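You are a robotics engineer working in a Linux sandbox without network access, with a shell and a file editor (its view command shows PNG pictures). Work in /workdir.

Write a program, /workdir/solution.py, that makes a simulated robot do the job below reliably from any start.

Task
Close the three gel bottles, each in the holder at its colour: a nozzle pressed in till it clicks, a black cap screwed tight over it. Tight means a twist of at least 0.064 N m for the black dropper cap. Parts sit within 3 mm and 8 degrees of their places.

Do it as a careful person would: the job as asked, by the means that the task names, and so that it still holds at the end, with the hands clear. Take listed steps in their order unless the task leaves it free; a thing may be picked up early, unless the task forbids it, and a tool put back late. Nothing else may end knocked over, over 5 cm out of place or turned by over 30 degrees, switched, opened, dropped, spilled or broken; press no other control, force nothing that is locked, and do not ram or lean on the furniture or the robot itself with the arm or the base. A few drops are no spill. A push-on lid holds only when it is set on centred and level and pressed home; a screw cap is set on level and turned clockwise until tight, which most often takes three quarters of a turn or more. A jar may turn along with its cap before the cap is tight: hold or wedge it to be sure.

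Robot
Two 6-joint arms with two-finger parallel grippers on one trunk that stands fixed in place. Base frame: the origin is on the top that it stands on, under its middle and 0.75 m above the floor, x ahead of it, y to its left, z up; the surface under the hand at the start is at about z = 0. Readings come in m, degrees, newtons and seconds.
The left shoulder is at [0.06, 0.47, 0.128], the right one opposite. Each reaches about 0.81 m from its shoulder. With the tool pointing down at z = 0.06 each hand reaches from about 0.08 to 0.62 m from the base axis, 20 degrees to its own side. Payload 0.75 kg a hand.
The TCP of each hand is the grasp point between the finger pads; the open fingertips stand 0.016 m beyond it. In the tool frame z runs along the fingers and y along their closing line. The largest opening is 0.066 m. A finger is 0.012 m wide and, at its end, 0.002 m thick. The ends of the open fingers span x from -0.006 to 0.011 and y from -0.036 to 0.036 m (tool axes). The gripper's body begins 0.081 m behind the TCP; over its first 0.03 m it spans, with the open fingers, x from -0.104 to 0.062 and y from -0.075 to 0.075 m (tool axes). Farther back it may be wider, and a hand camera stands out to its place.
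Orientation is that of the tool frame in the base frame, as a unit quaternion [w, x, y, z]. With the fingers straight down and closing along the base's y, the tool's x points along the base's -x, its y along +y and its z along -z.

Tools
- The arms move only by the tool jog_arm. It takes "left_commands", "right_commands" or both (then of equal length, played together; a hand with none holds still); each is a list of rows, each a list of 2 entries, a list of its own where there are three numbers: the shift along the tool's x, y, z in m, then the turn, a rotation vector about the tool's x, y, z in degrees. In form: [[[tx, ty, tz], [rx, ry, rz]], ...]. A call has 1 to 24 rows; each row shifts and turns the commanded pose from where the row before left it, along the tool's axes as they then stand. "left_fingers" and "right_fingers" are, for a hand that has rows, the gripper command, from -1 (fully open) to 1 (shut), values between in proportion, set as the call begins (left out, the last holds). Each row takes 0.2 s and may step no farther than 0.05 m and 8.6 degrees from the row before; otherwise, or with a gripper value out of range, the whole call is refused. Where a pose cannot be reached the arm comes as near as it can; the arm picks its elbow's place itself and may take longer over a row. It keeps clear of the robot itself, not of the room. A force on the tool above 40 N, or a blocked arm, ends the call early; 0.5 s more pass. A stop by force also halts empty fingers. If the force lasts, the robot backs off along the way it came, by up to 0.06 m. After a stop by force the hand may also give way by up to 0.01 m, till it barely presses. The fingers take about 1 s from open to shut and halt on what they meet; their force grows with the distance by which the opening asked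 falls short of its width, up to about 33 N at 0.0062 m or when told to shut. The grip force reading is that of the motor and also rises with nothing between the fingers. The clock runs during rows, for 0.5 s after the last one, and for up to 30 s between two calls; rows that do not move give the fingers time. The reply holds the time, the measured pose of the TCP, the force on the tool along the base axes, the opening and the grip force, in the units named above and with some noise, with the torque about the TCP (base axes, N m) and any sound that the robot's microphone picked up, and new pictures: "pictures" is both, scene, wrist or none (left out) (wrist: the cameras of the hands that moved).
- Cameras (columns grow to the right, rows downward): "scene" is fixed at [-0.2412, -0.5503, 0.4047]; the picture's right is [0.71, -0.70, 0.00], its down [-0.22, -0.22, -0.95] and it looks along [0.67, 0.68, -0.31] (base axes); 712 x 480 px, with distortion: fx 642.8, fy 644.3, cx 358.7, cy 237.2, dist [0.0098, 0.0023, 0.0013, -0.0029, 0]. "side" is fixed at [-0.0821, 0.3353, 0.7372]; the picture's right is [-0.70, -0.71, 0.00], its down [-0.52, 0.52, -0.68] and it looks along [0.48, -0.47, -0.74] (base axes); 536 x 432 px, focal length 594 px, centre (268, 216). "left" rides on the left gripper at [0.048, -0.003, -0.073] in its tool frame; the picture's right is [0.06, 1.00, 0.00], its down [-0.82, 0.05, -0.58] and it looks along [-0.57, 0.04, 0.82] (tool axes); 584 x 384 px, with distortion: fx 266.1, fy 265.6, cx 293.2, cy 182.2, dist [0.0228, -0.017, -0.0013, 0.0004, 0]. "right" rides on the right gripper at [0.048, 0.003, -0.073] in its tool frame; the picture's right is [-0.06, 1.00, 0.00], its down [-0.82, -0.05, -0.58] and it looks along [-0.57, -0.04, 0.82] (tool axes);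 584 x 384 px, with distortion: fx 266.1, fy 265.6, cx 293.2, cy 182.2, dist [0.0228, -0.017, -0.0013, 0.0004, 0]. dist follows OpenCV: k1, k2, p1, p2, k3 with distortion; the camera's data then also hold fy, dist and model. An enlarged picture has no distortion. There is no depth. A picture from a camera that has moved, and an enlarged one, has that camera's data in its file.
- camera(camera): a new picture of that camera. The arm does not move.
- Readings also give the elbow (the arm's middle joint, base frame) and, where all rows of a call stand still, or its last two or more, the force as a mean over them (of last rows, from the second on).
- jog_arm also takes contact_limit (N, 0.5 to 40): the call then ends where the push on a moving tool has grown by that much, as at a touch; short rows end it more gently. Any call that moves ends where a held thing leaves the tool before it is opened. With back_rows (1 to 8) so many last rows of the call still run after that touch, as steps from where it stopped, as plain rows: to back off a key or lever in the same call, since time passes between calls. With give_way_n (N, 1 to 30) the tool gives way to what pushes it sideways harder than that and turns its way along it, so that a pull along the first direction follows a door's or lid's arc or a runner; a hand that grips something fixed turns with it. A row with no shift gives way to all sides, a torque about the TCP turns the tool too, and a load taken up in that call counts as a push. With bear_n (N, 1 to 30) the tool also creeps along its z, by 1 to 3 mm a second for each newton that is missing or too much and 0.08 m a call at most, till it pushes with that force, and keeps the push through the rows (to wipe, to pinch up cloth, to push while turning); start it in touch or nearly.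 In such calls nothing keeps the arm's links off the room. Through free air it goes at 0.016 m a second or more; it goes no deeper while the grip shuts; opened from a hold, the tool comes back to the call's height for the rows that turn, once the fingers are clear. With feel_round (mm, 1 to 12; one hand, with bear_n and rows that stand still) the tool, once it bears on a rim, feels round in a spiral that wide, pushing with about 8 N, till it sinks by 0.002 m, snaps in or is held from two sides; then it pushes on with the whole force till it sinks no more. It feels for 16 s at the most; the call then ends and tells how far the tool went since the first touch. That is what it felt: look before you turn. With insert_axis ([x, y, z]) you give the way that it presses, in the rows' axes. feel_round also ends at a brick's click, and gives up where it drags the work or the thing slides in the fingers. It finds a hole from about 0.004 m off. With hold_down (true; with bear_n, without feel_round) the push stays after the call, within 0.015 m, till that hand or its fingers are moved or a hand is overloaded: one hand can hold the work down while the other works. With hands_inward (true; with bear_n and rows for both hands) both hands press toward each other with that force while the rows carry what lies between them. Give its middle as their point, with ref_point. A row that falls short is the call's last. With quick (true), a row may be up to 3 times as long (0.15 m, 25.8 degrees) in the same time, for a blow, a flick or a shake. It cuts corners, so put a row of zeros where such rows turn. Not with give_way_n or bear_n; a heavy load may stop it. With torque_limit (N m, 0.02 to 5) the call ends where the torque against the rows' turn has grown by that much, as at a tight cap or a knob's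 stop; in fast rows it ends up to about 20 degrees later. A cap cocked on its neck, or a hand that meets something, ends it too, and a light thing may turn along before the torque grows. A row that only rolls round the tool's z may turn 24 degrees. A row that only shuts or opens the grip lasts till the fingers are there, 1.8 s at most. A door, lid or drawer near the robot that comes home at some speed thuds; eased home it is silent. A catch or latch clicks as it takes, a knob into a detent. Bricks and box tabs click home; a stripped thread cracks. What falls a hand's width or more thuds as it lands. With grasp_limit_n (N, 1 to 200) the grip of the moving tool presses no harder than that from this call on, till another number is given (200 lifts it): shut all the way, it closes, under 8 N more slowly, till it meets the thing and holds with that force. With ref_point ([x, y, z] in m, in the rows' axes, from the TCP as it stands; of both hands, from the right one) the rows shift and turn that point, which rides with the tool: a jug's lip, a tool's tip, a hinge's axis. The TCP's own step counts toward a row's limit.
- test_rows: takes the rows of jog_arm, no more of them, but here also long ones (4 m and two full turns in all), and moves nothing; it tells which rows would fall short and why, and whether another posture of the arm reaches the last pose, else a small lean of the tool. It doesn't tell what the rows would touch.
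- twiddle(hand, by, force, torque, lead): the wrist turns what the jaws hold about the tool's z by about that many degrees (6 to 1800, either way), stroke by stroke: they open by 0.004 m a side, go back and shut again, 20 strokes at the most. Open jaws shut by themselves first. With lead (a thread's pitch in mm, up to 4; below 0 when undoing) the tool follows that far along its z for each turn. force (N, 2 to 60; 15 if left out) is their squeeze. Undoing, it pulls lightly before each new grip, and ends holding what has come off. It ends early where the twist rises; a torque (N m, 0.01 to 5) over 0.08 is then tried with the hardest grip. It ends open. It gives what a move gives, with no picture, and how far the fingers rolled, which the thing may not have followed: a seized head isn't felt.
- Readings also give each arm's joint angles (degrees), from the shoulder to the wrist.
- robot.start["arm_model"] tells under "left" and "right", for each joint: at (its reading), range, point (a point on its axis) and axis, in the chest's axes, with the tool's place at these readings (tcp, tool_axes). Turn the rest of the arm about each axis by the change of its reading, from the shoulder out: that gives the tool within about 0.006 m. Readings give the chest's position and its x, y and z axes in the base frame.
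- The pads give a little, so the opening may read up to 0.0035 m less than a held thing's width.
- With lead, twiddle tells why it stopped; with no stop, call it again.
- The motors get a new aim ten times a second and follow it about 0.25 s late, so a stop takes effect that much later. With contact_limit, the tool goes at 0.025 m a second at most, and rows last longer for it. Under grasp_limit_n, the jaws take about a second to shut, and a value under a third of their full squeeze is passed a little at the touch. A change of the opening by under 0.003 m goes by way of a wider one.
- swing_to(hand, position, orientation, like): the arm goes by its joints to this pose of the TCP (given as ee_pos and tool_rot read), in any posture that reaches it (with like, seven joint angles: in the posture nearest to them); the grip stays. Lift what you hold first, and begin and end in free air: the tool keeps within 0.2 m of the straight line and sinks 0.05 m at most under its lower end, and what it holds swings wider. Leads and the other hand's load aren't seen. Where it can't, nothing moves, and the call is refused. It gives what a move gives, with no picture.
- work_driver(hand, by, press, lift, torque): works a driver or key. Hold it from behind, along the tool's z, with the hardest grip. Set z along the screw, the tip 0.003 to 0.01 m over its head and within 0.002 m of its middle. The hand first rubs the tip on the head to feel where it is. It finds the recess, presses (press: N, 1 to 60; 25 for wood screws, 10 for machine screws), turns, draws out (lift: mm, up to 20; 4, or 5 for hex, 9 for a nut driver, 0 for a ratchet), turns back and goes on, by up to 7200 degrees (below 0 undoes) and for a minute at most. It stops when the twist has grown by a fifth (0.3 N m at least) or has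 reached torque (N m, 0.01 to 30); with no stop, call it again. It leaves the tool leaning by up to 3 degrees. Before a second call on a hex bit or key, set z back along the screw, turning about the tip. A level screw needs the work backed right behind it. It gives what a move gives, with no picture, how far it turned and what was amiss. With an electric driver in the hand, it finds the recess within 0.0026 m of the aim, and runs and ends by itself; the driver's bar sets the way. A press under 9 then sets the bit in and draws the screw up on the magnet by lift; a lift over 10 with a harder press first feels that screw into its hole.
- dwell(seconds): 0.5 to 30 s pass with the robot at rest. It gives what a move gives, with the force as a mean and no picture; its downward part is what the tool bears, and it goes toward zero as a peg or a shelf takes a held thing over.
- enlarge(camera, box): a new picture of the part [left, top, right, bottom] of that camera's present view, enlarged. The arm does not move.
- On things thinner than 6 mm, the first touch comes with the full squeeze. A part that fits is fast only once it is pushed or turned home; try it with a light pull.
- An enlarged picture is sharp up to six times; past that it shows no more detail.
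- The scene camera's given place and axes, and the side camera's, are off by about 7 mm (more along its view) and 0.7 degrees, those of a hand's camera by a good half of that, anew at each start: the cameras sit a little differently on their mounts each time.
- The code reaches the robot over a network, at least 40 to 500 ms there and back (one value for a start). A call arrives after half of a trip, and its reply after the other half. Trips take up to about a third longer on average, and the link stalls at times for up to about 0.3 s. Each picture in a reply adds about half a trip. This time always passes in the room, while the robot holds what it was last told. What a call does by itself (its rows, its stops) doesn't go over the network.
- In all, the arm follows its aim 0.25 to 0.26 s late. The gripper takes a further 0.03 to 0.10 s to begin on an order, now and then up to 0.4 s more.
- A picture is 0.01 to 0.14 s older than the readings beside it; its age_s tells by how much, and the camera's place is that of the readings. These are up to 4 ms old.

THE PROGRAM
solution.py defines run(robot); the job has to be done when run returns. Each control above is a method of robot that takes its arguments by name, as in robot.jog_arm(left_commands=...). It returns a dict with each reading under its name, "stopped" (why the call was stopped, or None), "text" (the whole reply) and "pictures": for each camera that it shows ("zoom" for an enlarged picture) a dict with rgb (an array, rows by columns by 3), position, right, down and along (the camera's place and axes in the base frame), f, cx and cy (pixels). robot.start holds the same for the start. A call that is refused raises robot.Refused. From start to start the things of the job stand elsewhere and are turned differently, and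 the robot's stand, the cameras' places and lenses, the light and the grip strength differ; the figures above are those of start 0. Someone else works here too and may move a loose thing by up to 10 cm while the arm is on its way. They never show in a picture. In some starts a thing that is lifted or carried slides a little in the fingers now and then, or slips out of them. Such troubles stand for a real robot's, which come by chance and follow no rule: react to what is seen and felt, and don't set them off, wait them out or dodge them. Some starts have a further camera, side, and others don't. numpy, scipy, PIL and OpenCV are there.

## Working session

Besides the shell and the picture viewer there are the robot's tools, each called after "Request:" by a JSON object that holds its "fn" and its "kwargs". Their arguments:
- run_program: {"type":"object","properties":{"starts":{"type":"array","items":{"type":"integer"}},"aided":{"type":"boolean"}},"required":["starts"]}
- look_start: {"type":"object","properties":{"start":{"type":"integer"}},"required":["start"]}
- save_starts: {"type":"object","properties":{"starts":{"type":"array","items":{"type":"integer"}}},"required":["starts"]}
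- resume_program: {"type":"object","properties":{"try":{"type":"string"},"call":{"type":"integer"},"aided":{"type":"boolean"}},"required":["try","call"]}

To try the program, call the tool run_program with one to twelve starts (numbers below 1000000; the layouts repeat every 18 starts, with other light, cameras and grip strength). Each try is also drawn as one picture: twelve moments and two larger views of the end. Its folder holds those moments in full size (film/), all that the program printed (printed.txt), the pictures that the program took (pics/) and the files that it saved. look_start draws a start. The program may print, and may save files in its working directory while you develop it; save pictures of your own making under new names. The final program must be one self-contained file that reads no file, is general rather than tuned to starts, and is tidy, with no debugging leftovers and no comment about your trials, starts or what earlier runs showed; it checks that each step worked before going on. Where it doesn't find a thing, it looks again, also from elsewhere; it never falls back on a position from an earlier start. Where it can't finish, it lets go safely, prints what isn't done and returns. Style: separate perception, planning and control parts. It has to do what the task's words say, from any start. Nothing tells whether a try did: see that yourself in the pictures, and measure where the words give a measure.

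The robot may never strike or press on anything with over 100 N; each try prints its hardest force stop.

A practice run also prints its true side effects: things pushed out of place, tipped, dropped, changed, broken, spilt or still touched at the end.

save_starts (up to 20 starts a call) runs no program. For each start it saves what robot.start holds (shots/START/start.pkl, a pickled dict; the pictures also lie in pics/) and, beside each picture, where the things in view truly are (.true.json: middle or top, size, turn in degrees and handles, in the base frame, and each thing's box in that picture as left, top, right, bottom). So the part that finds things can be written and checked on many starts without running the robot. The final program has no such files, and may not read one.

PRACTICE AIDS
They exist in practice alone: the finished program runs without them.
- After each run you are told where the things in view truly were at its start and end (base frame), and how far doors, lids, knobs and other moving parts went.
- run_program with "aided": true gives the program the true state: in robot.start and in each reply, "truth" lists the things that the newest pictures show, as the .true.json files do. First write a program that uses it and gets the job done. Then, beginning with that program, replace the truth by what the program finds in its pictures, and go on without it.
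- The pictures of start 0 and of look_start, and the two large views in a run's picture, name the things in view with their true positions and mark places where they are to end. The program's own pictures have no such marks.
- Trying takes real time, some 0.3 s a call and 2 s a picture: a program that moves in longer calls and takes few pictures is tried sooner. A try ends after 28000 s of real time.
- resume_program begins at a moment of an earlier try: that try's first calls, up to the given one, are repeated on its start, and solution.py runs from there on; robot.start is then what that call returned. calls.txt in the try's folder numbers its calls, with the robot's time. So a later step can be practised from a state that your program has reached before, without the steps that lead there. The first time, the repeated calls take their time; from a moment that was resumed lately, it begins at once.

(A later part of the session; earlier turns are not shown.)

```bash
cd /workdir && cat dev/src/50_job.py
```

```text
# ======================================================================================
# The job
# ======================================================================================

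# Tool poses of the left hand for a look around (x, y, z, yaw, tilt); the right hand's mirror them.
SWEEP = [(0.16, 0.38, 0.21, -70, 20), (0.36, 0.38, 0.21, -90, 0), (0.36, 0.22, 0.21, -90, 0),
         (0.38, 0.10, 0.22, 180, 0), (0.16, 0.12, 0.21, -90, -10), (0.12, 0.24, 0.21, -30, 0),
         (0.28, 0.10, 0.23, 0, -10), (0.34, 0.04, 0.21, 90, -10)]
SWEEP_VARIANTS = [(0, 0, 0, 0, 0), (0, 0.03, -0.03, 35, 0), (0.02, 0.02, 0.03, -35, 10)]
PARKED = (0.24, 0.40, 0.26, 0, 0)

# Where to try the mouth of a pocket or a neck, in tool axes from where it was seen.
TRIALS = np.array([(0, 0, 0), (1.4, 0, 0), (-1.4, 0, 0), (0, 1.2, 0), (0, -1.2, 0), (2.8, 0, 0), (-2.8, 0, 0)]) * MM

THREAD = 720 * DEG          # length of the cap's thread
TIGHT_TWIST = 0.11          # N m beyond friction: well over what is asked, and less than turns the holder
ENOUGH_TWIST = 0.075
TROUBLES = 10               # mishaps that are put up with for each kind of part
MOVES = 40                  # moves that are spent on each kind of part at most


def mirrored(side, x, y, z, yaw, tilt):
    sign = 1 if side == "left" else -1
    return frame(about(2, sign * yaw * DEG) @ DOWN @ about(1, -tilt * DEG), (x, sign * y, z))


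@dataclass
class Hold:
    """A part between an arm's fingers, and its pose in the tool frame."""
    arm: Arm
    part: Part
    pose: np.ndarray
    origin: np.ndarray      # where it was picked up
    engaged: bool = False   # on its seat, where lifting it might take the bottle along

    @property
    def load(self):
        return apply(self.pose, self.part.kind.solid.corners[:, ::4].reshape(-1, 3))

    def located(self):
        self.part.pose = self.arm.pose @ self.pose
        return self.part

    def tool_for(self, target):
        return target @ inverse(self.pose)

    def height_over(self, target):
        return self.located().pose[2, 3] - target[2, 3]

    def feel(self):
        low, high = self.part.kind.held_openings
        if not low < self.arm.opening < high:
            raise Trouble(f"the {self.part} is not firmly between the fingers")

    def look(self):
        """Check how the part lies in the fingers. Returns the picture without the part."""
        view = self.arm.look()
        self.feel()
        seen = in_hand(self.located(), view)
        if seen.score < 0.5:
            raise Trouble(f"the {self.part} has turned in the fingers")
        self.pose = inverse(view.tool) @ seen.pose
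        return masked([view], [self.located()])[0]


class Job:
    def __init__(self, robot):
        self.arms = {side: Arm(robot, side) for side in SIDES}
        self.models = {side: arm.model for side, arm in self.arms.items()}
        self.parked = {side: mirrored(side, *PARKED) for side in SIDES}
        self.variants = itertools.cycle(SWEEP_VARIANTS)
        self.scene = None
        self.hold = None
        self.focus = None       # where to look after a mishap; None for everywhere

    # ---- Getting about

    def room(self, arm, without=()):
        return Room(self.scene, without, [self.parked[side] for side in SIDES if side != arm.side])

    def planner(self, part, colour):
        return Planner(self.models, self.scene, part, colour, self.parked)

    def go(self, arm, q):
        load = self.hold.load if self.hold and self.hold.arm is arm else np.zeros((0, 3))
        paths = route(arm.model, self.room(arm), arm.q, q, arm.opening, load) if np.isfinite(q).all() else None
        if paths is None:
            raise NoWay(f"no free way for the {arm.side} arm")
        arm.follow(*(path for path in paths if len(path) > 1))

    def park(self, arm):
        if np.linalg.norm(arm.pose[:3, 3] - self.parked[arm.side][:3, 3]) > 0.03:
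            self.go(arm, arm.model.joints(self.parked[arm.side]))

    def take(self, side):
        """One arm, once the other is out of its way."""
        self.park(self.arms[SIDES[side == "left"]])
        return self.arms[side]

    def withdraw(self, arm):
        """Open the fingers a little, back them off, and open them wide."""
        arm.relax()
        arm.grip(min(arm.opening + 13 * MM, WIDE_OPEN))
        arm.retreat(backed_off(arm.pose))
        arm.grip(WIDE_OPEN)

    # ---- Looking

    def picture_from(self, arm, q):
        """A list of one picture, or of none if the arm cannot get there."""
        try:
            self.go(arm, q)
        except NoWay:
            return []
        return masked([arm.look()], [self.hold.located()] if self.hold else [])

    def look_at(self, point, distance, count, side=None):
        """Pictures of a point from differing sides."""
        views = []
        for side in [side] if side else SIDES[::1 if point[1] > 0 else -1]:
            arm = self.arms[side]
            places, ways, costs = viewpoints(arm.model, self.room(arm), point, distance)
            while len(views) < count and np.isfinite(costs).any():
                best = (costs + 0.3 * np.abs(places - arm.q).max(1)).argmin()
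                costs = costs + 8 * np.maximum(0.7 - np.linalg.norm(ways - ways[best], axis=1), 0)
                costs[best] = np.inf
                views += self.picture_from(self.take(side), places[best])
        return views

    def sweep(self):
        """Pictures of the whole table, each time from somewhat different places."""
        views, variant = [], next(self.variants)
        for side in SIDES:
            arm = self.take(side)
            for place in np.add(SWEEP, variant):
                views += self.picture_from(arm, arm.model.joints(mirrored(side, *place)))
        return views

    def survey(self):
        """Calibrate the arms and find everything."""
        for _ in SWEEP_VARIANTS:
            views = self.sweep()
            for pair in holder_dots(views)[:1]:
                for side in SIDES[::-1]:
                    views += self.look_at(pair.holder[:3, 3] + UP * HOLDER_TOP, 0.25, 2, side)
                self.scene = Calibration(self.models, views).solve()
            if self.scene:
                break
            for model in self.models.values():
                model.errors = np.zeros(9)
        else:
            raise Trouble("the holder cannot be found")
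        review(self.scene, views)
        for _ in SWEEP_VARIANTS[1:]:
            if self.scene.missing():
                views += self.sweep()
                review(self.scene, views)

    def look_closer(self, part):
        """Make sure how a part lies."""
        self.focus = part.middle
        views = self.look_at(part.middle, 0.17, 3)
        seen = settle(scan(part, views, 2 * part.kind.detail, 2 * MM), views, self.scene) if views[1:] else part
        if seen.score < part.kind.sure - 0.1:
            seen = max(seen, examine(part.kind, part.colour, part.middle, views, self.scene), key=lambda p: p.score)
        self.update(part, seen if seen.score > LIKELY else None)

    def update(self, part, seen):
        """Note where a loose part has been seen, or that it is gone."""
        if not seen:
            self.scene.loose.remove(part)
            self.scene.vacant.append(part.middle)
            raise Trouble(f"the {part} is not where it was")
        part.pose, part.score = seen.pose, seen.score

    # ---- Picking and putting

    def choose(self, kind):
        """The next part to move, the colour of its stack, and the move."""
        pairs = [(part, colour) for colour in self.scene.lacking(kind) for part in self.scene.loose
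                 if part.kind is kind and part.colour in (None, colour)]
        pairs.sort(key=lambda pair: (not pair[0].upright,
                                     np.linalg.norm(pair[0].middle - self.scene.seat(kind, pair[1])[:3, 3])))
        for part in dict.fromkeys(part for part, _ in pairs):
            if not part.upright:
                self.look_closer(part)
            for colour in [colour for other, colour in pairs if other is part]:
                move = self.planner(part, colour).next_move()
                if move:
                    return part, colour, move
        self.focus = None
        raise Trouble(f"there is no way to grip a {kind.name}" if pairs else f"a {kind.name} is missing")

    def grasp(self, part, move):
        arm, kind, pads = self.take(move.side), part.kind, UP * GRIP_DEPTH
        spin, grip = frame(about(2, move.spin)), grip_pose(kind, np.array(move.slant))
        self.focus = part.middle
        self.go(arm, arm.model.joints(backed_off(part.pose @ spin @ grip)))
        self.update(part, confirm(part, [arm.look()], self.scene))
        self.scene.loose.remove(part)
        arm.grip(ready_opening(kind))
        arm.approach(part.pose @ spin @ grip)
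        arm.trim(pads, apply(part.pose @ spin @ grip, pads), 0.7 * MM, 1 * MM)
        hold = Hold(arm, part, centred(inverse(arm.pose) @ part.pose @ spin, inverse(grip)), part.pose @ spin)
        arm.grip(0, kind.squeeze)
        hold.feel()
        if move.last and arm.opening > kind.width + 0.7 * MM:
            raise Trouble(f"the {part} is not gripped squarely")
        self.hold = hold

    def lift(self):
        arm = self.hold.arm
        arm.retreat(shifted(arm.pose, UP * HOVER))
        self.hold.look()

    def carry(self, tool):
        """Bring the hand with the held part to a pose. Returns a picture from there."""
        arm = self.hold.arm
        self.focus = tool[:3, 3]
        self.go(arm, arm.model.joints(tool))
        return self.hold.look()

    def put(self, target):
        """Set the held part down on the table or the board."""
        self.carry(self.hold.tool_for(shifted(target, UP * HOVER)))
        self.set_down(target)

    def set_down(self, target):
        hold, arm = self.hold, self.hold.arm
        self.scene.blocked.append(target[:3, 3])
        arm.approach(hold.tool_for(shifted(target, UP * 2 * MM)))
        self.scene.blocked.pop()
        arm.bear(2.5)
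        hold.feel()
        part = hold.located()
        if lean(target) < 20 * DEG:
            part.pose = level_frame(*part.middle[:2], self.scene.floor(part.middle), heading(part.pose))
        self.release(self.scene.loose)

    def release(self, pile):
        arm, part, self.hold = self.hold.arm, self.hold.part, None
        pile.append(part)
        self.withdraw(arm)

    # ---- Assembly

    def sight_seat(self, colour, yaw):
        """Hover beside the held part's seat, so that the camera looks down on it, and tell where it is."""
        hold, scene, kind = self.hold, self.scene, self.hold.part.kind
        for _ in range(3):
            tool = hold.tool_for(scene.seat(kind, colour) @ level_frame(0, 0, kind.mouth + 34 * MM, yaw))
            if kind is not BOTTLE:
                aside = np.array([tool @ frame(position=(-x * MM, 0, 0)) for x in (24, 16, 8, 0)])
                tool = aside[(strain(hold.arm.model, self.room(hold.arm), aside, kind.width) + np.arange(4)).argmin()]
            view = self.carry(tool)
            if not (track_holder(scene, [view]) if kind is BOTTLE else track_stack(scene, colour, view)):
                break
            seat = scene.seat(kind, colour) @ frame(about(2, yaw))
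            if np.linalg.norm((seat - hold.located().pose)[:2, 3]) < 40 * MM:
                return seat
        raise Trouble("the holder is not where it was")

    def insert(self, colour, target):
        """Lower the held part into its pocket, or into or over the bottle's neck."""
        hold, arm, kind = self.hold, self.hold.arm, self.hold.part.kind
        seat = self.sight_seat(colour, heading(inverse(self.scene.seat(kind, colour)) @ target))
        if np.pi - lean(hold.pose) > 12 * DEG:
            raise Trouble(f"the {hold.part} has turned in the fingers")
        if kind is not BOTTLE:
            arm.slide(hold.tool_for(shifted(seat, UP * (kind.mouth + 27 * MM))))
        foot, move = hold.pose[:3, 3], arm.approach
        for offset in TRIALS:
            move(hold.tool_for(shifted(seat, UP * (kind.mouth + 5 * MM))))
            mouth, move = apply(seat, UP * kind.mouth) + arm.pose[:3, :3] @ offset, arm.slide
            arm.trim(foot, mouth - arm.way_down(foot) * 5 * MM, 0.5 * MM, 1.5 * MM)
            arm.sounds = ""
            arm.lower(hold.height_over(seat) - kind.mouth + 2.5 * MM)
            arm.bear(3.5)
            hold.feel()
            if self.click_in(seat) if kind is NOZZLE else self.sink_in(seat):
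                return
        raise Trouble(f"the {hold.part} does not go in")

    def sink_in(self, seat):
        """Let a bottle or a cap down till it rests. Tells whether it got in."""
        hold, kind = self.hold, self.hold.part.kind
        if kind.loose + 4 * MM < hold.height_over(seat) < kind.mouth - 3 * MM:
            hold.arm.slide(hold.tool_for(shifted(seat, UP * (kind.loose + 2 * MM))), pace=0.15, free=False)
            hold.arm.bear(3)
        return hold.height_over(seat) < kind.loose + 5.5 * MM

    def click_in(self, seat):
        """Press a nozzle home, and no harder than it takes. Tells whether it got there."""
        hold = self.hold
        for force in (9, 13, 17, 21, 25):
            if "snap" in hold.arm.sounds or (force > 17 and hold.height_over(seat) > NOZZLE.mouth - 2 * MM):
                break
            hold.arm.press(force)
        return "snap" in hold.arm.sounds or hold.height_over(seat) < 3 * MM

    def stroke(self, room_to_turn, twists, step):
        """Turn the held cap step by step till it is tight or the wrist is at its end. Tells which, and how far."""
        arm, turned_by, loaded = self.hold.arm, 0.0, 0
        for count in itertools.count():
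            angle = 3 * DEG if loaded else step(turned_by)
            if turned_by + angle > room_to_turn:
                return False, turned_by
            if count % 12 == 0:
                arm.press(3)
            friction = np.median(twists)
            arm.roll(angle)
            turned_by += angle
            twists.append(arm.twist)
            loaded = loaded + 1 if arm.twist - friction > ENOUGH_TWIST else 0
            if loaded and arm.steady_twist() - friction > (TIGHT_TWIST if loaded < 6 else ENOUGH_TWIST):
                return True, turned_by

    def wind_back(self, room):
        """Open the fingers, turn the hand back, and see the cap from two sides on the way."""
        hold, arm = self.hold, self.hold.arm
        cap = replace(hold.part, pose=level_frame(*hold.located().pose[:3, 3]))
        arm.relax()
        arm.grip(ready_opening(CAP))
        back, views = stroke_range(arm.model, room, arm.q, ready_opening(CAP))[0], []
        for angle in (min(back + np.pi, 0), max(back, -np.pi)):
            arm.roll(angle)
            views.append(arm.look())
        cap = refine(cap, views, spread(3 * MM, 0.5 * DEG))
        hold.pose = inverse(arm.pose) @ level_frame(*cap.pose[:3, 3])

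    def regrip(self):
        """Close the fingers on the cap again, with the hand level and centred on it."""
        hold, arm, pads = self.hold, self.hold.arm, UP * GRIP_DEPTH
        cap = hold.located().pose
        middle = apply(cap, UP * CAP.grip_heights[0])
        if np.pi - lean(arm.pose) > 1.5 * DEG:
            arm.slide(frame(align(arm.pose[:3, 2], -UP) @ arm.pose[:3, :3], middle) @ frame(position=-pads), pace=0.1)
        arm.trim(pads, middle, 0.6 * MM, 2 * MM)
        hold.pose = inverse(arm.pose) @ cap
        arm.grip(0, CAP.squeeze)
        hold.feel()

    def screw(self, colour):
        """Turn the held cap tight. If it grows tight before the thread is used up, a fresh grip must bear that out."""
        arm, twists, total, was_tight = self.hold.arm, [0.03] * 3, 0.0, False
        room = self.room(arm, self.scene.stacks[colour])

        def step(turned_by):
            near_end = was_tight and turned_by < 30 * DEG or -60 * DEG < total + turned_by - THREAD < 60 * DEG
            return (5 if near_end else 10) * DEG

        for _ in range(25):
            tight, angle = self.stroke(stroke_range(arm.model, room, arm.q, ready_opening(CAP))[1], twists, step)
            total += angle
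            self.wind_back(room)
            if tight and (total > 0.92 * THREAD or was_tight and angle < 30 * DEG):
                if self.hold.height_over(self.scene.seat(CAP, colour)) < CAP.loose:
                    return
            if total > 2 * THREAD:
                break
            was_tight = tight
            self.regrip()
        raise Trouble("the cap does not get tight")

    def advance(self, kind):
        """Make one move: bring a part to its stack and fasten it there, or to a place from where that is easier."""
        part, colour, move = self.choose(kind)
        seated = self.scene.seated(part)
        self.grasp(part, move)
        if seated:
            self.hold.engaged, colour = True, seated
            if kind is NOZZLE and not self.click_in(self.scene.seat(kind, colour)):
                raise Trouble("the nozzle does not click")
        else:
            self.lift()
            if not move.last:
                return self.put(move.target)
            self.insert(colour, move.target)
            self.hold.engaged = True
        if kind is CAP:
            self.screw(colour)
        part.pose = self.scene.seat(kind, colour)
        self.release(self.scene.stacks[colour])

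    # ---- The whole

    def get_clear(self):
        """Take the hands away from the work after a mishap."""
        if self.hold:
            arm = self.hold.arm
            arm.rest()
            if arm.opening < 1.5 * MM:
                self.hold, self.focus = None, arm.pose[:3, 3]
            elif self.hold.engaged:
                self.hold.located()
                self.release(self.scene.loose)
            else:
                arm.retreat(shifted(arm.pose, UP * max(0.16 - arm.pose[2, 3], 0.01)))
        for arm in self.arms.values():
            if arm.opening < WIDE_OPEN - 2 * MM and not (self.hold and self.hold.arm is arm):
                self.withdraw(arm)

    def let_go(self):
        """Put down what is still held, on a free spot or else where it came from."""
        hold = self.hold
        colour = hold.part.colour or next(colour for colour in COLOURS if self.scene.stacks[colour])
        target = self.planner(hold.part, colour).resting_place(hold.arm.side, inverse(hold.pose))
        if target is None:
            target = hold.origin
        self.go(hold.arm, hold.arm.model.joints(hold.tool_for(shifted(target, UP * HOVER))))
        self.set_down(target)

    def recover(self, thorough):
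        """Get clear, look at how things are now, and put down what is still held."""
        self.get_clear()
        side, views = self.hold and self.hold.arm.side, []
        if self.focus is not None:
            views = self.look_at(np.r_[self.focus[:2], HOLDER_TOP], 0.26, 4, side)
        if not self.hold and (thorough or not views):
            views += self.sweep()
        if views:
            review(self.scene, views, self.hold and self.hold.part)
        if self.hold:
            self.let_go()

    def work(self):
        """Go on till every stack is complete, or patience with what it lacks is at an end."""
        moves, troubles, in_a_row = Counter(), Counter(), 0

        def due():
            return next((kind for kind in KINDS
                         if self.scene.lacking(kind) and moves[kind] < MOVES and troubles[kind] < TROUBLES), None)

        while kind := due():
            try:
                if in_a_row:
                    self.recover(thorough=in_a_row > 1)
                    kind = due() or kind
                moves[kind] += 1
                self.advance(kind)
                in_a_row = 0
            except Trouble as trouble:
                print(f"Looking again: {trouble}.")
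                troubles[kind] += 1
                in_a_row += 1

    def retire(self):
        """Leave nothing in the hands, and the hands clear of everything."""
        for _ in range(3):
            try:
                self.get_clear()
                if self.hold:
                    self.let_go()
                for arm in self.arms.values():
                    self.park(arm)
                return
            except Trouble as trouble:
                print(f"Trying another way to leave: {trouble}.")

    def undone(self):
        stacks = self.scene.stacks if self.scene else dict.fromkeys(COLOURS, [])
        wants = ("is not in the holder", "has no nozzle clicked in", "has no cap screwed tight")
        return [f"the {colour} bottle {want}" for colour, stack in stacks.items() for want in wants[len(stack):]]


def run(robot):
    job = Job(robot)
    try:
        job.survey()
        job.work()
    except Trouble as trouble:
        print(f"Giving up: {trouble}.")
    job.retire()
    print(f"Not done: {'; '.join(job.undone())}." if job.undone() else "All three bottles are closed.")
```

```bash
cd /workdir && cat dev/xlog.py dev/off.py dev/build.py dev/surveys.py dev/t_plan.py
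```

```text
# ---------------------------------------------------------------- development logging
def d6(a, b):
    d = difference(a, b); return np.r_[d[:3] * 1000, d[3:] / DEG].round(1)
R = [None]
def tag(): return f"{R[0].n:4d} {R[0].last.get('clock', 0):6.0f}"
def spy(owner, name, after=None, before=None):
    plain = owner[name] if isinstance(owner, dict) else getattr(owner, name)
    def wrapped(*a, **k):
        keep = before(*a, **k) if before else None
        out = plain(*a, **k)
        if after: after(out, keep, *a, **k)
        return out
    owner.__setitem__(name, wrapped) if isinstance(owner, dict) else setattr(owner, name, wrapped)
G = globals()
def pos(p): return f"{p} {(p.middle * 1000).round()} lean {lean(p.pose) / DEG:.0f} sc {p.score:.2f}"
spy(G, 'in_hand', lambda out, keep, part, view: say(tag(), '  in_hand', d6(inverse(view.tool) @ out.pose, inverse(view.tool) @ part.pose), f'{out.score:.2f}', 'foot', ((inverse(view.tool) @ out.pose)[:3, 3] * 1000).round(1), 'op', round(view.opening * 1000, 1)))
spy(G, 'confirm', lambda out, keep, part, views, scene: say(tag(), '  confirm', part, len(views), *((d6(out.pose, part.pose), f'{out.score:.2f}') if out else ('GONE',))))
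spy(G, 'track_holder', lambda out, keep, scene, views: say(tag(), '  holder', out, d6(scene.holder, keep), f"{fixture_score('holder', scene.holder, masked(views, scene.parts)):.2f}"), lambda scene, views: scene.holder)
spy(G, 'track_stack', lambda out, keep, scene, c, view: say(tag(), '  stack', out, d6(scene.stacks[c][0].pose, keep), 'vs pocket', d6(scene.stacks[c][0].pose, scene.seat(BOTTLE, c))[:2]), lambda scene, c, view: scene.stacks[c][0].pose)
spy(G, 'review', lambda out, keep, scene, views, held=None: say(tag(), 'review', len(views), '; '.join(pos(p) for p in scene.loose if p not in keep), 'missing', [(k.name, c, n) for k, c, n in scene.missing(held)], 'cpu', round(time.process_time())), lambda scene, *a: list(scene.loose))
spy(Calibration, 'solve', lambda out, keep, c: say(tag(), 'calibration', bool(out), round(c.agreement(), 2) if 'board' in c.places else None, [(m.errors / DEG).round(1) for m in c.models.values()], 'leaflet', out and out.leaflet is not None))
spy(Arm, 'trim', lambda out, keep, arm, point, target, *a: say(tag(), '  trim', keep[0], '->', ((apply(arm.pose, point) - target) * 1000).round(1), 'calls', R[0].n - keep[1]), lambda arm, point, target, *a: (((apply(arm.pose, point) - target) * 1000).round(1), R[0].n))
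J = [None]
def rel(arm, what):
    job = J[0]; h = job.hold; txt = ''
    if h:
        P = arm.pose @ h.pose; seats = [job.scene.seat(h.part.kind, c) for c in job.scene.lacking(h.part.kind)]
        s = min(seats, key=lambda s: np.linalg.norm((s - P)[:2, 3]))
        txt = f"foot {((P - s)[:3, 3] * 1000).round(1) if np.linalg.norm((s - P)[:2, 3]) < .015 else (P[:3, 3] * 1000).round(1)} lean {lean(P) / DEG:.1f}"
    say(tag(), '  ' + what, txt, 'op', round(arm.opening * 1000, 1), 'F', arm.reply[arm.side + '_force'], arm.reply.get('heard') or '')
spy(Arm, 'press', lambda out, keep, arm, f, **k: rel(arm, f'press {f}'))
spy(Arm, 'lower', lambda out, keep, arm, d: rel(arm, f'lower {d * 1000:.1f}'))
spy(Arm, 'grip', lambda out, keep, arm, o, f=200: o == 0 and rel(arm, 'shut'))
spy(Arm, 'steady_twist', lambda out, keep, arm: say(tag(), '  steady', round(out, 3)))
spy(Arm, 'jog', lambda out, keep, arm, *a, **k: (arm.reply['stopped'] or arm.reply.get('heard')) and say(tag(), '  !!', arm.side, arm.reply['stopped'], arm.reply.get('heard')))
spy(Job, 'stroke', lambda out, keep, job, room, tw, st: (say(tag(), '  stroke', out[0], round(out[1] / DEG), 'of', round(room / DEG), 'med', round(np.median(tw), 3), ' '.join(f'{t * 100:.0f}' for t in tw[keep:][-12:]), 'tilt', round((np.pi - lean(job.hold.arm.pose)) / DEG, 1)), rel(job.hold.arm, 'end')), lambda job, room, tw, st: len(tw))
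def cap_seen(out, keep, part, views, *a):
    job = J[0]
    if job.hold and job.hold.engaged and len(views) == 2:
        s = min((job.scene.seat(CAP, c) for c in job.scene.lacking(CAP)), key=lambda s: np.linalg.norm((s - out.pose)[:2, 3]))
        say(tag(), '  cap seen', d6(out.pose, part.pose), f'{out.score:.2f}', 'vs seat', ((out.pose - s)[:3, 3] * 1000).round(1))
spy(G, 'refine', cap_seen)
spy(Job, 'look_closer', lambda out, keep, job, p: say(tag(), 'closer', d6(p.pose, keep), pos(p)), lambda job, p: p.pose)
def on_pick(job, part, move):
    checkpoint(job, R[0], str(R[0].n))
    say(tag(), 'PICK', pos(part), move.side, f'slant {move.slant / DEG:.0f} cost {move.cost:.1f}', 'last' if move.last else f'to {(move.target[:3, 3] * 1000).round()} lean {lean(move.target) / DEG:.0f}')
spy(Job, 'grasp', before=on_pick)
spy(Job, 'release', lambda out, keep, job, pile: say(tag(), 'PUT' if pile is job.scene.loose else 'DONE', [len(s) for s in job.scene.stacks.values()]))
spy(Job, 'recover', before=lambda job, thorough: say(tag(), 'RECOVER', thorough, job.focus, job.hold and job.hold.part))
spy(Job, 'let_go', before=lambda job: say(tag(), 'LET GO'))
plain_print = print
def print(*a):
    say(tag(), 'PRINT', *a); plain_print(*a)
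spy(Job, '__init__', lambda out, keep, job, robot: J.__setitem__(0, job))
plain_run = run
RESUME = None
def run(robot):
    R[0] = robot = Proxy(robot)
    try:
        if RESUME:
            job = J[0] = restore(RESUME, robot); job.variants = itertools.cycle(SWEEP_VARIANTS[1:] + SWEEP_VARIANTS[:1])
            job.work(); job.retire()
            print(job.undone())
        else: plain_run(robot)
    except Exception:
        say(traceback.format_exc()); plain_print(traceback.format_exc()[-400:])
    say(tag(), 'END cpu', round(time.process_time()))
def true_of(name, point):
    T = [t for t in R[0].last.get('truth') or [] if name in t['name'] and 'centre' in t]
    return min(T, key=lambda t: np.linalg.norm(np.array(t['centre']) - point)) if T else None
def true_err(part):
    c = apply(part.pose, UP * part.kind.length / 2)
    t = true_of({'cap': 'cap', 'nozzle': 'nozzle', 'bottle': 'bottle'}[part.kind.name], c)
    return (c - t['centre']) * 1000 if t else np.full(3, np.nan)
def seat_truth(out, keep, job, colour, *a):
    if R[0].last.get('truth'):
        e = true_err(job.hold.located()); st = job.scene.stacks[colour]; t = true_of('holder', job.scene.holder[:3, 3])
        f = true_err(st[0]) if st else (job.scene.holder[:3, 3] + UP * .022 - t['centre']) * 1000 if t and 'centre' in t else np.zeros(3)
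        Rt = job.hold.arm.pose[:3, :3]
        say(tag(), '  TRUE', job.hold.part.kind.name, 'part', e.round(1), 'seat', f.round(1), 'rel(tool)', ((e - f) @ Rt).round(1))
spy(Job, 'sight_seat', seat_truth)

import io, weakref
CASES = open('cases.pkl', 'wb')
def seen_view(out, keep, arm):
    out.n = R[0].n; IMAGES[id(out.image)] = ((R[0].n, arm.side),)
spy(Arm, 'look', seen_view)
def case(name):
    def dump(*a, **k):
        f = io.BytesIO(); CasePick(f).dump(a); pickle.dump((R[0].n, name, None, f.getvalue()), CASES); CASES.flush()
    spy(G, name, before=dump)
for name in ('track_holder', 'confirm', 'review', 'in_hand', 'track_stack'): case(name)
import sys,pickle,glob,time; sys.path.insert(0,'/workdir/dev')
from sol import *
def crop(v,p,size=200,span=None,draw=True):
    c=v.project(p.middle); half=(span or p.kind.length*.75)*v.scale(p.middle); k=size/2/half
    A=np.array([[k,0,size/2-k*c[0]],[0,k,size/2-k*c[1]]]); im=cv2.warpAffine(v.image,A,(size,size),flags=cv2.INTER_CUBIC).clip(0,255).astype(np.uint8)
    for p in ([p] if draw is True else draw or []):
        E=p.edges(v,p.pose); px,n=v.edge_pixels(p.pose,E)
        for i in range(len(px)):
            a,w=support(v,p.pose,E[[i]],.4e-3)[:,0]; u=px[i]*k+A[:,2]
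            col=(0,0,255) if w==0 else (0,255,0) if a/w>.5 else (255,255,0) if a/w>0 else (255,0,255)
            cv2.circle(im,(int(u[0]*16),int(u[1]*16)),16,col,-1,cv2.LINE_AA,4)
    return im
def sheet(ims,cols,name='/workdir/dev/m.png',scale=1):
    ims=[np.clip(i,0,255).astype(np.uint8) for i in ims]
    while len(ims)%cols: ims.append(ims[0]*0)
    im=np.vstack([np.hstack(ims[i:i+cols]) for i in range(0,len(ims),cols)])[...,::-1]
    cv2.imwrite(name,cv2.resize(im,None,fx=scale,fy=scale,interpolation=cv2.INTER_AREA))
def views_of(L,models,lo=1,hi=10**9):
    out=[]
    for n,name,kw,r in L:
        if lo<=n<=hi and name!='start' and 'clock' in r:
            for s in SIDES:
                if s in r.get('pictures',{}):
                    v=View(unpack(r),s); v.n=n; v.truth=r.get('truth'); out.append(models[s].place(v) if models else v)
    return out
def truths(L):
    T={}
    for n,name,kw,r in L:
        for t in r.get('truth') or []: T.setdefault((t['name'],tuple(np.round(t['centre'],2))),t)
    return list(T.values())
import glob,sys
def source(): return ''.join(open(f).read() for f in sorted(glob.glob('/workdir/dev/src/*.py')))
if __name__=='__main__':
    H=open('/workdir/dev/harness.py').read()
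    open('/workdir/dev/sol.py','w').write(source()+H.replace("LOG = open('log.txt', 'w')","LOG = None"))
    if len(sys.argv)>1:
        open('/workdir/solution.py','w').write(source()+(H+open(sys.argv[1]).read() if sys.argv[1]!='final' else ''))
from off import *
import t_cal
def raw(run):
    if run[-12:-9] in ('006','007'):
        return t_cal.load(run+'/log.pkl')
    L=read_log(run+'/log.pkl'); start=unpack(L[0][3]); models={s:ArmModel(start,s) for s in SIDES}
    V=views_of(L,None)[:20]
    return models,V,truths([l for l in L if l[0]<=V[-1].n])
def get(run):
    models,poses,sc,G=restore('/workdir/dev/sv/'+run[-12:]+'.pkl',None)
    _,views,truth=raw(run)
    for v,P in zip(views,poses): models[v.side].place(v); v.pose=P
    for t in truth: t['at']=apply(inverse(G),t['centre'])
    return models,views,sc,truth
RUNS=[r for p in ('006_*','007_*','008_start216','015_*','017_start7[23][0347]') for r in sorted(glob.glob('/workdir/runs/'+p))]
if __name__=='__main__':
    os.makedirs('/workdir/dev/sv',exist_ok=True)
    for run in [r for r in RUNS if not os.path.exists('/workdir/dev/sv/'+r[-12:]+'.pkl')][int(sys.argv[1])::2]:
        models,views,truth=raw(run); c=Calibration(models,views); sc=c.solve()
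        t=[t for t in truth if 'board' in t['name']]
        if sc is None or not t: print(run,'skip',sc is None); continue
        t=t[0]; G=level_frame(*t['centre'][:2],0,t['yaw']*DEG)@inverse(sc.board)
        for kind,col,n in sc.missing():
            if kind is not NOZZLE: sc.loose+=find_parts(kind,col,n,views,sc)
        with open('/workdir/dev/sv/'+run[-12:]+'.pkl','wb') as f: Pick(f).dump((0,(models,[v.pose for v in views],sc,G)))
        print(run[-12:],round(c.agreement(),2),[round(p.score,2) for p in sc.loose],flush=True)
from off import *
C=pickle.load(open('dev/t_cal.pkl','rb')); F=sorted(C)
for i in map(int,sys.argv[1:]):
    models,_,old=C[F[i]]; sc=Scene(old.holder,old.board,old.leaflet); sc.loose=[Part(KIND[k],c,p,s) for k,c,p,s in pickle.load(open(f'dev/parts_{i}.pkl','rb'))]
    sc.loose=[p for p in sc.loose if p.middle[1]>-.45]
    parked={s:frame(DOWN,(.24,g*.4,.26)) for s,g in zip(SIDES,(1,-1))}; out=[]; t0=time.process_time()
    for kind in KINDS:
        for c,p in zip(sc.lacking(kind),[p for p in sc.loose if p.kind is kind]):
            c=p.colour or c; seat=sc.seat(kind,c); txt=kind.name[0]+':'
            for n in range(4):
                P=Planner(models,sc,p,c,parked); m=P.next_move()
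                if m is None: txt+='NONE'; break
                g=grip_pose(kind,np.array(m.slant)); a=p.pose@frame(about(2,m.spin))@g; b=m.target@g; M=models[m.side]
                load=apply(inverse(g),kind.solid.corners[:,::4].reshape(-1,3))
                r=route(M,Room(sc,[p]),M.joints(shifted(a,UP*HOVER)),M.joints(shifted(b,UP*HOVER)),kind.width,load)
                txt+=f"{m.side[0]}{m.cost:.1f}"+(f"/{m.slant/DEG:.0f}>{lean(m.target)/DEG:.0f}" if not m.last else '')+('' if r else 'NOROUTE')+('' if P.resting_place(m.side,g) is not None else 'NOREST')+','
                p.pose=m.target if lean(m.target)>.5 else level_frame(*m.target[:3,3],heading(m.target))
                if m.last:
                    if kind is CAP: txt+=str((np.array(stroke_range(M,Room(sc,[p]+sc.stacks[c]),M.joints(b),ready_opening(CAP)))/DEG).round().astype(int))
                    break
            p.pose=seat; sc.loose.remove(p); sc.stacks[c].append(p); out.append(txt)
    print(F[i][14:17],' '.join(out),round(time.process_time()-t0),flush=True)
```

```bash
cd /workdir && cat dev/harness.py; ls runs/019_start916; grep -nE "PRINT|DONE|PUT|PICK|TRUE|!!|review|RECOVER|closer|Traceback" runs/019_start916/log.txt | cut -c1-220 | head -80
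```

```text
# ---------------------------------------------------------------- development harness
import pickle, os, time, json, traceback, glob
np.set_printoptions(precision=2, suppress=True, linewidth=170)
KIND = {k.name: k for k in (BOTTLE, NOZZLE, CAP)}
LOG = open('log.txt', 'w')
def say(*a):
    __import__("builtins").print(*a, file=LOG, flush=True)
class Proxy:
    def __init__(self, robot, n0=0):
        self.robot, self.start, self.Refused, self.n = robot, robot.start, robot.Refused, n0
        self.f = open('log.pkl', 'wb'); self.truth = {}; self.keep('start', {}, robot.start)
    def keep(self, name, kw, r):
        slim = dict(r)
        if r.get('pictures'):
            slim['pictures'] = {c: dict(p, rgb=cv2.imencode('.png', np.asarray(p['rgb'], np.uint8), [cv2.IMWRITE_PNG_COMPRESSION, 1])[1]) for c, p in r['pictures'].items()}
        pickle.dump((self.n, name, kw, slim), self.f); self.f.flush(); self.last = r
    def __getattr__(self, name):
        def call(**kw):
            r = getattr(self.robot, name)(**kw); self.n += 1; self.keep(name, kw, r); return r
        return call
class Pick(pickle.Pickler):
    def persistent_id(self, o):
        if isinstance(o, Kind): return ('kind', o.name)
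        if isinstance(o, Proxy): return ('robot', 0)
        if isinstance(o, type) and globals().get(o.__name__) is o and o.__module__ == Kind.__module__: return ('class', o.__name__)
    def reducer_override(self, o):
        if type(o).__module__ == Kind.__module__ and not isinstance(o, type):
            return copy.copyreg._reconstructor if False else __import__('copyreg')._reconstructor, (type(o), object, None), o.__dict__
        return NotImplemented
def checkpoint(job, robot, tag):
    with open(f'ck_{tag}.pkl', 'wb') as f: Pick(f).dump((robot.n, job))
    say('checkpoint', tag, 'call', robot.n, 'clock', robot.last.get('clock'), 'cpu', round(time.process_time()))
def restore(path, robot):
    class Un(pickle.Unpickler):
        def persistent_load(self, p):
            return KIND[p[1]] if p[0] == 'kind' else robot if p[0] == 'robot' else globals()[p[1]]
    n, job = Un(open(path, 'rb')).load()
    if robot is not None: robot.n = n
    return job
def read_log(path):
    out = []
    with open(path, 'rb') as f:
        while True:
            try: n, name, kw, r = pickle.load(f)
            except (EOFError, pickle.UnpicklingError): return out
            out.append((n, name, kw, r))
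def unpack(r):
    return dict(r, pictures={c: dict(p, rgb=cv2.imdecode(p['rgb'], 1)) for c, p in r['pictures'].items()})
IMAGES = {}
class CasePick(Pick):
    def persistent_id(self, o):
        if isinstance(o, np.ndarray) and o.shape[:2] == (384, 584):
            return ('image', IMAGES[id(o)][0]) if o.ndim == 3 else ('mask', cv2.imencode('.png', o)[1].tobytes())
        if isinstance(o, Kind) and o is not KIND[o.name]: return ('kind', 'bwn')
        return super().persistent_id(o)
def read_cases(run, names=None):
    import io
    L = {n: r for n, name, kw, r in read_log(run + '/log.pkl')}; cache = {}
    class Un(pickle.Unpickler):
        def persistent_load(self, p):
            if p[0] == 'image':
                if p[1] not in cache: cache[p[1]] = View(unpack(L[p[1][0]]), p[1][1]).image
                return cache[p[1]]
            if p[0] == 'mask': return cv2.imdecode(np.frombuffer(p[1], np.uint8), 0)
            return BOTTLE_WITH_NOZZLE if p == ('kind', 'bwn') else KIND[p[1]] if p[0] == 'kind' else globals()[p[1]]
    for n, name, _, blob in read_log(run + '/cases.pkl'):
        if names is None or name in names:
            if len(cache) > 70: cache.clear()
            yield n, name, Un(io.BytesIO(blob)).load(), L[n].get('truth')
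calls.txt
cases.pkl
ck_117.pkl
ck_145.pkl
ck_172.pkl
ck_204.pkl
ck_227.pkl
ck_254.pkl
ck_429.pkl
ck_43.pkl
ck_563.pkl
ck_595.pkl
ck_626.pkl
ck_661.pkl
ck_692.pkl
ck_72.pkl
ck_721.pkl
ck_753.pkl
ck_784.pkl
film
film.png
log.pkl
log.txt
pics
printed.txt
solution.py
3:  43    110 review 20 red bottle [258. 145.  39.] lean 0 sc 0.94; green bottle [405. 121.  39.] lean 0 sc 0.81; blue bottle [310. 222.  39.] lean 0 sc 0.90; cap [ 268. -314.   17.] lean 0 sc 0.98; cap [ 251. -185.   26
5:  43    110 PICK red bottle [258. 145.  39.] lean 0 sc 0.94 left slant 0 cost 0.3 last
12:  56    166   TRUE bottle part [ 0.8 -2.3 -0. ] seat [ 0.  -1.4  0. ] rel(tool) [-1.2 -0.3  0. ]
21:  72    190 DONE [1, 0, 0]
23:  72    190 PICK green bottle [405. 121.  39.] lean 0 sc 0.81 left slant 0 cost 0.4 last
30:  83    211   TRUE bottle part [-0.4 -2.8 -0.5] seat [-0.4 -2.4  0. ] rel(tool) [-0.3  0.3  0.5]
44: 117    266 DONE [1, 1, 0]
46: 117    266 PICK blue bottle [310. 222.  39.] lean 0 sc 0.90 left slant 0 cost 0.4 last
53: 129    290   TRUE bottle part [-1.5 -2.6 -0.7] seat [ 0.1 -0.7  0. ] rel(tool) [-2.4 -0.1  0.7]
61: 145    316 DONE [1, 1, 1]
63: 145    316 PICK nozzle [331.  99.  22.] lean 0 sc 0.71 left slant 0 cost 0.0 last
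70: 157    340   TRUE nozzle part [-0.4 -1.3  1.2] seat [-0.  -1.7 -0. ] rel(tool) [ 0.6 -0.1 -1.2]
76: 168    358   !! left None snap
78: 172    365 DONE [1, 2, 1]
80: 172    365 PICK nozzle [364. -92.  22.] lean 0 sc 0.71 right slant 0 cost 0.0 last
87: 190    402   TRUE nozzle part [-0.5 -0.6 -0.5] seat [ 0.2 -1.8 -0. ] rel(tool) [-0.8  1.   0.5]
93: 200    418   !! right None snap
95: 204    423 DONE [2, 2, 1]
97: 204    423 PICK nozzle [445.   7.  13.] lean 0 sc 0.75 right slant -15 cost 2.4 to [ 240. -100.    9.] lean 0
104: 227    471 PUT [2, 2, 1]
106: 227    471 PICK nozzle [ 240. -100.   22.] lean 0 sc 0.86 right slant 0 cost 0.0 last
113: 239    493   TRUE nozzle part [ 0.3 -1.   1. ] seat [ 0.4 -1.7 -0. ] rel(tool) [-0.7  0.3 -1. ]
120: 250    510   !! right None snap
122: 254    516 DONE [2, 2, 2]
124: 254    516 PICK cap [ 251. -185.   26.] lean 0 sc 0.88 right slant 0 cost 0.6 last
131: 265    537   TRUE cap part [-0.4 -1.4  1.7] seat [-0.8 -1.6 -0. ] rel(tool) [-0.3 -0.3 -1.7]
167: 429    777 DONE [2, 2, 3]
169: 429    777 PICK cap [ 268. -314.   17.] lean 0 sc 0.98 right slant 0 cost 0.7 last
176: 443    809   TRUE cap part [-1.1 -4.1  5.9] seat [-0.5 -2.2 -0. ] rel(tool) [ 2.5 -0.1 -5.7]
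212: 529    944 PRINT Looking again: the cap does not go in.
213: 529    944 RECOVER False [0.21 0.02 0.15] cap
215: 540    968 review 4  missing [] cpu 79
217: 542    976   !! right stopped in row 6 (right hand): the force on the tool passed its limit at 44 N (the readings are from after the stop); the commanded pose is now the measured one None
218: 542    976 PRINT Looking again: the right arm stopped: stopped in row 6 (right hand): the force on the tool passed its limit at 44 N (the readings are from after the stop); the commanded pose is now the measured one
219: 542    976 RECOVER True [0.21 0.02 0.15] cap
221: 552    998 review 4  missing [] cpu 82
227: 563   1020 PUT [2, 2, 3]
229: 563   1020 PICK cap [ 237. -122.   26.] lean 0 sc 0.87 right slant 0 cost 0.7 last
236: 577   1046 PRINT Looking again: the holder is not where it was.
237: 577   1046 RECOVER True [0.21 0.   0.15] cap
239: 588   1070 review 4  missing [] cpu 87
242: 595   1087 PUT [2, 2, 3]
244: 595   1087 PICK cap [ 240. -120.   26.] lean 0 sc 0.92 right slant 0 cost 0.7 last
251: 608   1110 PRINT Looking again: the holder is not where it was.
252: 608   1110 RECOVER True [0.21 0.   0.15] cap
254: 619   1134 review 4  missing [] cpu 92
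257: 626   1150 PUT [2, 2, 3]
259: 626   1150 PICK cap [ 239. -120.   26.] lean 0 sc 0.92 right slant 0 cost 0.7 last
266: 643   1182 PRINT Looking again: the holder is not where it was.
267: 643   1182 RECOVER True [0.21 0.   0.15] cap
269: 654   1206 review 4  missing [] cpu 97
272: 661   1222 PUT [2, 2, 3]
274: 661   1222 PICK cap [ 239. -119.   26.] lean 0 sc 0.93 right slant 0 cost 0.7 last
281: 674   1246 PRINT Looking again: the holder is not where it was.
282: 674   1246 RECOVER True [0.21 0.   0.15] cap
284: 685   1269 review 4  missing [] cpu 102
287: 692   1286 PUT [2, 2, 3]
289: 692   1286 PICK cap [ 239. -119.   26.] lean 0 sc 0.93 right slant 0 cost 0.7 last
296: 703   1306 PRINT Looking again: the holder is not where it was.
297: 703   1306 RECOVER True [0.21 0.   0.15] cap
299: 714   1330 review 4  missing [] cpu 107
302: 721   1346 PUT [2, 2, 3]
304: 721   1346 PICK cap [ 239. -119.   26.] lean 0 sc 0.92 right slant 0 cost 0.7 last
311: 734   1371 PRINT Looking again: the holder is not where it was.
312: 734   1371 RECOVER True [0.21 0.   0.15] cap
314: 745   1395 review 4  missing [] cpu 112
318: 753   1412 PUT [2, 2, 3]
320: 753   1412 PICK cap [ 238. -120.   26.] lean 0 sc 0.93 right slant 0 cost 0.7 last
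327: 765   1434 PRINT Looking again: the holder is not where it was.
328: 765   1434 RECOVER True [0.21 0.   0.15] cap
330: 776   1458 review 4  missing [] cpu 116
334: 784   1476 PUT [2, 2, 3]
336: 784   1476 PICK cap [ 240. -119.   26.] lean 0 sc 0.93 right slant 0 cost 0.7 last
343: 795   1496 PRINT Looking again: the holder is not where it was.
347: 805   1514 PUT [2, 2, 3]
348: 806   1519 PRINT Not done: the red bottle has no cap screwed tight; the green bottle has no cap screwed tight.
```

```bash
cd /workdir && sed -n 168,236p runs/019_start916/log.txt | cut -c1-220
```

```text
checkpoint 429 call 429 clock 776.9 cpu 76
 429    777 PICK cap [ 268. -314.   17.] lean 0 sc 0.98 right slant 0 cost 0.7 last
 432    788   confirm cap 1 [1.1 1.6 0.  0.  0.  0. ] 0.87
 438    798   trim [-0.4  1.7  0.3] -> [-0.4  0.6 -0.1] calls 4
 439    800   shut  op 24.9 F [-0.4, -0.2, 1.5] 
 441    803   in_hand [-0.4 -0.4 -2.  -0.  -4.4  0. ] 0.72 foot [-0.3  0.3 21.4] op 24.9
 443    809   in_hand [ 0.9 -0.2  0.6 -0.2  1.6 -0. ] 0.73 foot [ 0.5  0.1 21.9] op 24.4
 443    809   stack True [-0.7 -5.4 -0.   0.   0.  -0. ] vs pocket [-0.6 -5.3]
 443    809   TRUE cap part [-1.1 -4.1  5.9] seat [-0.5 -2.2 -0. ] rel(tool) [ 2.5 -0.1 -5.7]
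 449    820   trim [-2.1  0.8 -0.2] -> [0.1 0.4 0.8] calls 4
 450    821   lower 8.3 foot [-0.2 -0.4 15.1] lean 0.8 op 24.4 F [-0.7, -1.2, 1.6] 
 451    823   press 3.5 foot [-1.3 -1.8 10.1] lean 1.2 op 24.5 F [2.0, 5.9, 6.3] 
 452    824   press 3.5 foot [-1.3 -2.1 10. ] lean 1.2 op 24.4 F [-0.1, 0.8, 6.6] 
 454    827   press 3 foot [-0.9 -2.  10. ] lean 0.3 op 24.4 F [-0.1, 0.1, 5.7] 
 456    829   trim [-0.2 -0.4 -1.9] -> [-0.  -0.4 -1. ] calls 1
 457    830   lower 6.6 foot [-0.5 -1.  15.1] lean 0.8 op 24.4 F [-0.2, 0.8, 3.0] 
 458    832   press 3.5 foot [-1.1 -1.7 12. ] lean 0.9 op 24.4 F [1.4, 4.8, 2.6] 
 459    833   press 3.5 foot [-1.  -1.7  9.9] lean 0.9 op 24.4 F [0.1, 1.0, 2.9] 
 460    835   press 3.5 foot [-1.  -1.9  9.8] lean 1.0 op 24.4 F [-1.3, -2.8, 4.9] 
 462    837   press 3 foot [-0.4 -0.9  9.8] lean 0.2 op 24.4 F [-2.4, -8.7, 4.6] 
 469    849   trim [-0.6 -1.9 -1.3] -> [-0.2 -0.4  0.8] calls 6
 470    850   lower 8.2 foot [ 0.2  1.  14.6] lean 0.3 op 24.4 F [0.0, 2.1, 2.6] 
 471    852   press 3.5 foot [ 0.4  0.8 10.6] lean 0.5 op 24.4 F [2.0, 4.0, 6.3] 
 472    853   press 3.5 foot [ 0.3  0.6 10.3] lean 0.4 op 24.4 F [1.6, 7.0, 13.3] 
 474    855   press 3 foot [-0.2 -0.2 10.1] lean 0.3 op 24.4 F [-1.4, -1.7, 7.0] 
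 483    870   trim [ 0.9 -1.2 -4.3] -> [ 1.2 -0.2  2.9] calls 8
 484    872   lower 10.4 foot [-0.4  0.4 11.9] lean 1.7 op 24.4 F [-0.2, -5.3, -0.3] 
 485    873   press 3.5 foot [-0.3  0.6 10.5] lean 1.6 op 24.4 F [1.4, -0.2, 6.9] 
 486    875   press 3.5 foot [-0.4  0.6 10.4] lean 1.6 op 24.4 F [1.8, 1.4, 10.1] 
 488    877   press 3 foot [-1.6 -0.5 10.1] lean 0.5 op 24.4 F [-0.9, -8.4, 5.2] 
 497    892   trim [-3.1 -0.4 -0.8] -> [-0.7 -0.1 -0. ] calls 8
 498    894   lower 7.5 foot [ 0.3  0.2 11. ] lean 4.4 op 24.5 F [-6.6, -8.3, 0.3] 
 499    895   press 3.5 foot [ 0.4  0.2 10.9] lean 4.4 op 24.5 F [-3.1, 2.2, 8.9] 
 501    898   press 3 foot [ 2.7 -0.7 10.7] lean 0.6 op 24.4 F [-4.5, -0.3, 8.0] 
 510    913   trim [ 3.9  1.7 -2.3] -> [ 1.8 -0.8  0.6] calls 8
 511    915   lower 8.3 foot [ 0.7 -2.5 14.7] lean 4.7 op 24.1 F [2.9, -1.5, 3.3] 
 512    916   press 3.5 foot [ 0.3 -2.7 11.1] lean 4.9 op 24.2 F [4.5, 7.3, 10.6] 
 513    918   press 3.5 foot [ 0.1 -3.  11. ] lean 5.0 op 24.2 F [1.7, -0.9, 10.5] 
 515    921   press 3 foot [-2.1  1.1 10.9] lean 1.1 op 24.1 F [1.3, -5.8, 5.6] 
 524    936   trim [-3.6 -2.4 -4.1] -> [-2.   0.4  1. ] calls 8
 525    937   lower 8.3 foot [-0.8  3.2 13.2] lean 3.3 op 24.2 F [-4.8, -4.1, 0.6] 
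 526    939   press 3.5 foot [-1.   3.2 11.9] lean 3.4 op 24.2 F [-3.1, 1.9, 7.7] 
 527    940   press 3.5 foot [-1.   3.2 11.9] lean 3.7 op 24.2 F [-3.0, 0.1, 8.3] 
 529    944   press 3 foot [ 2.3  0.8 10.9] lean 0.9 op 24.2 F [-4.0, -1.1, 7.3] 
 529    944 PRINT Looking again: the cap does not go in.
 529    944 RECOVER False [0.21 0.02 0.15] cap
 540    968   holder True [-0.  -5.9  0.   0.   0.  -0.3] 0.69
 540    968 review 4  missing [] cpu 79
 540    968 LET GO
 542    976   !! right stopped in row 6 (right hand): the force on the tool passed its limit at 44 N (the readings are from after the stop); the commanded pose is now the measured one None
 542    976 PRINT Looking again: the right arm stopped: stopped in row 6 (right hand): the force on the tool passed its limit at 44 N (the readings are from after the stop); the commanded pose is now the measured one.
 542    976 RECOVER True [0.21 0.02 0.15] cap
 552    998   holder True [-0.1  0.5  0.   0.   0.   0.5] 0.87
 552    998 review 4  missing [] cpu 82
 552    998 LET GO
 556   1010   press 2.5 foot [ 237.7 -120.5    9.4] lean 0.3 op 23.9 F [-0.1, -0.5, 3.0] 
 557   1011   press 2.5 foot [ 237.2 -122.1    6.4] lean 0.6 op 23.9 F [-2.0, -1.9, 1.0] 
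 558   1013   press 2.5 foot [ 237.  -122.5    4.6] lean 1.0 op 23.9 F [-1.7, -1.6, 4.5] 
 559   1014   press 2.5 foot [ 236.9 -122.5    4.6] lean 1.0 op 23.9 F [-3.2, -4.7, 7.3] 
 563   1020 PUT [2, 2, 3]
checkpoint 563 call 563 clock 1019.7 cpu 84
 563   1020 PICK cap [ 237. -122.   26.] lean 0 sc 0.87 right slant 0 cost 0.7 last
 565   1023   confirm cap 1 [ 0.4 -0.7  0.   0.   0.   0. ] 0.92
 572   1036   trim [-0.3 -1.6 -0.3] -> [-0.4 -0.4  0.6] calls 5
 573   1037   shut  op 24.3 F [0.9, 0.9, 1.1] 
 575   1040   in_hand [ 0.5  0.2 -1.8 -0.1 -0.5 -0. ] 0.89 foot [-0.4  0.1 22.2] op 24.3
 577   1046   in_hand [-0.  -0.4  0.8  0.   0.1 -0. ] 0.89 foot [-0.4  0.1 22.6] op 24.3
 577   1046   stack False [0. 0. 0. 0. 0. 0.] vs pocket [-0.5 -5.3]
 577   1046 PRINT Looking again: the holder is not where it was.
```

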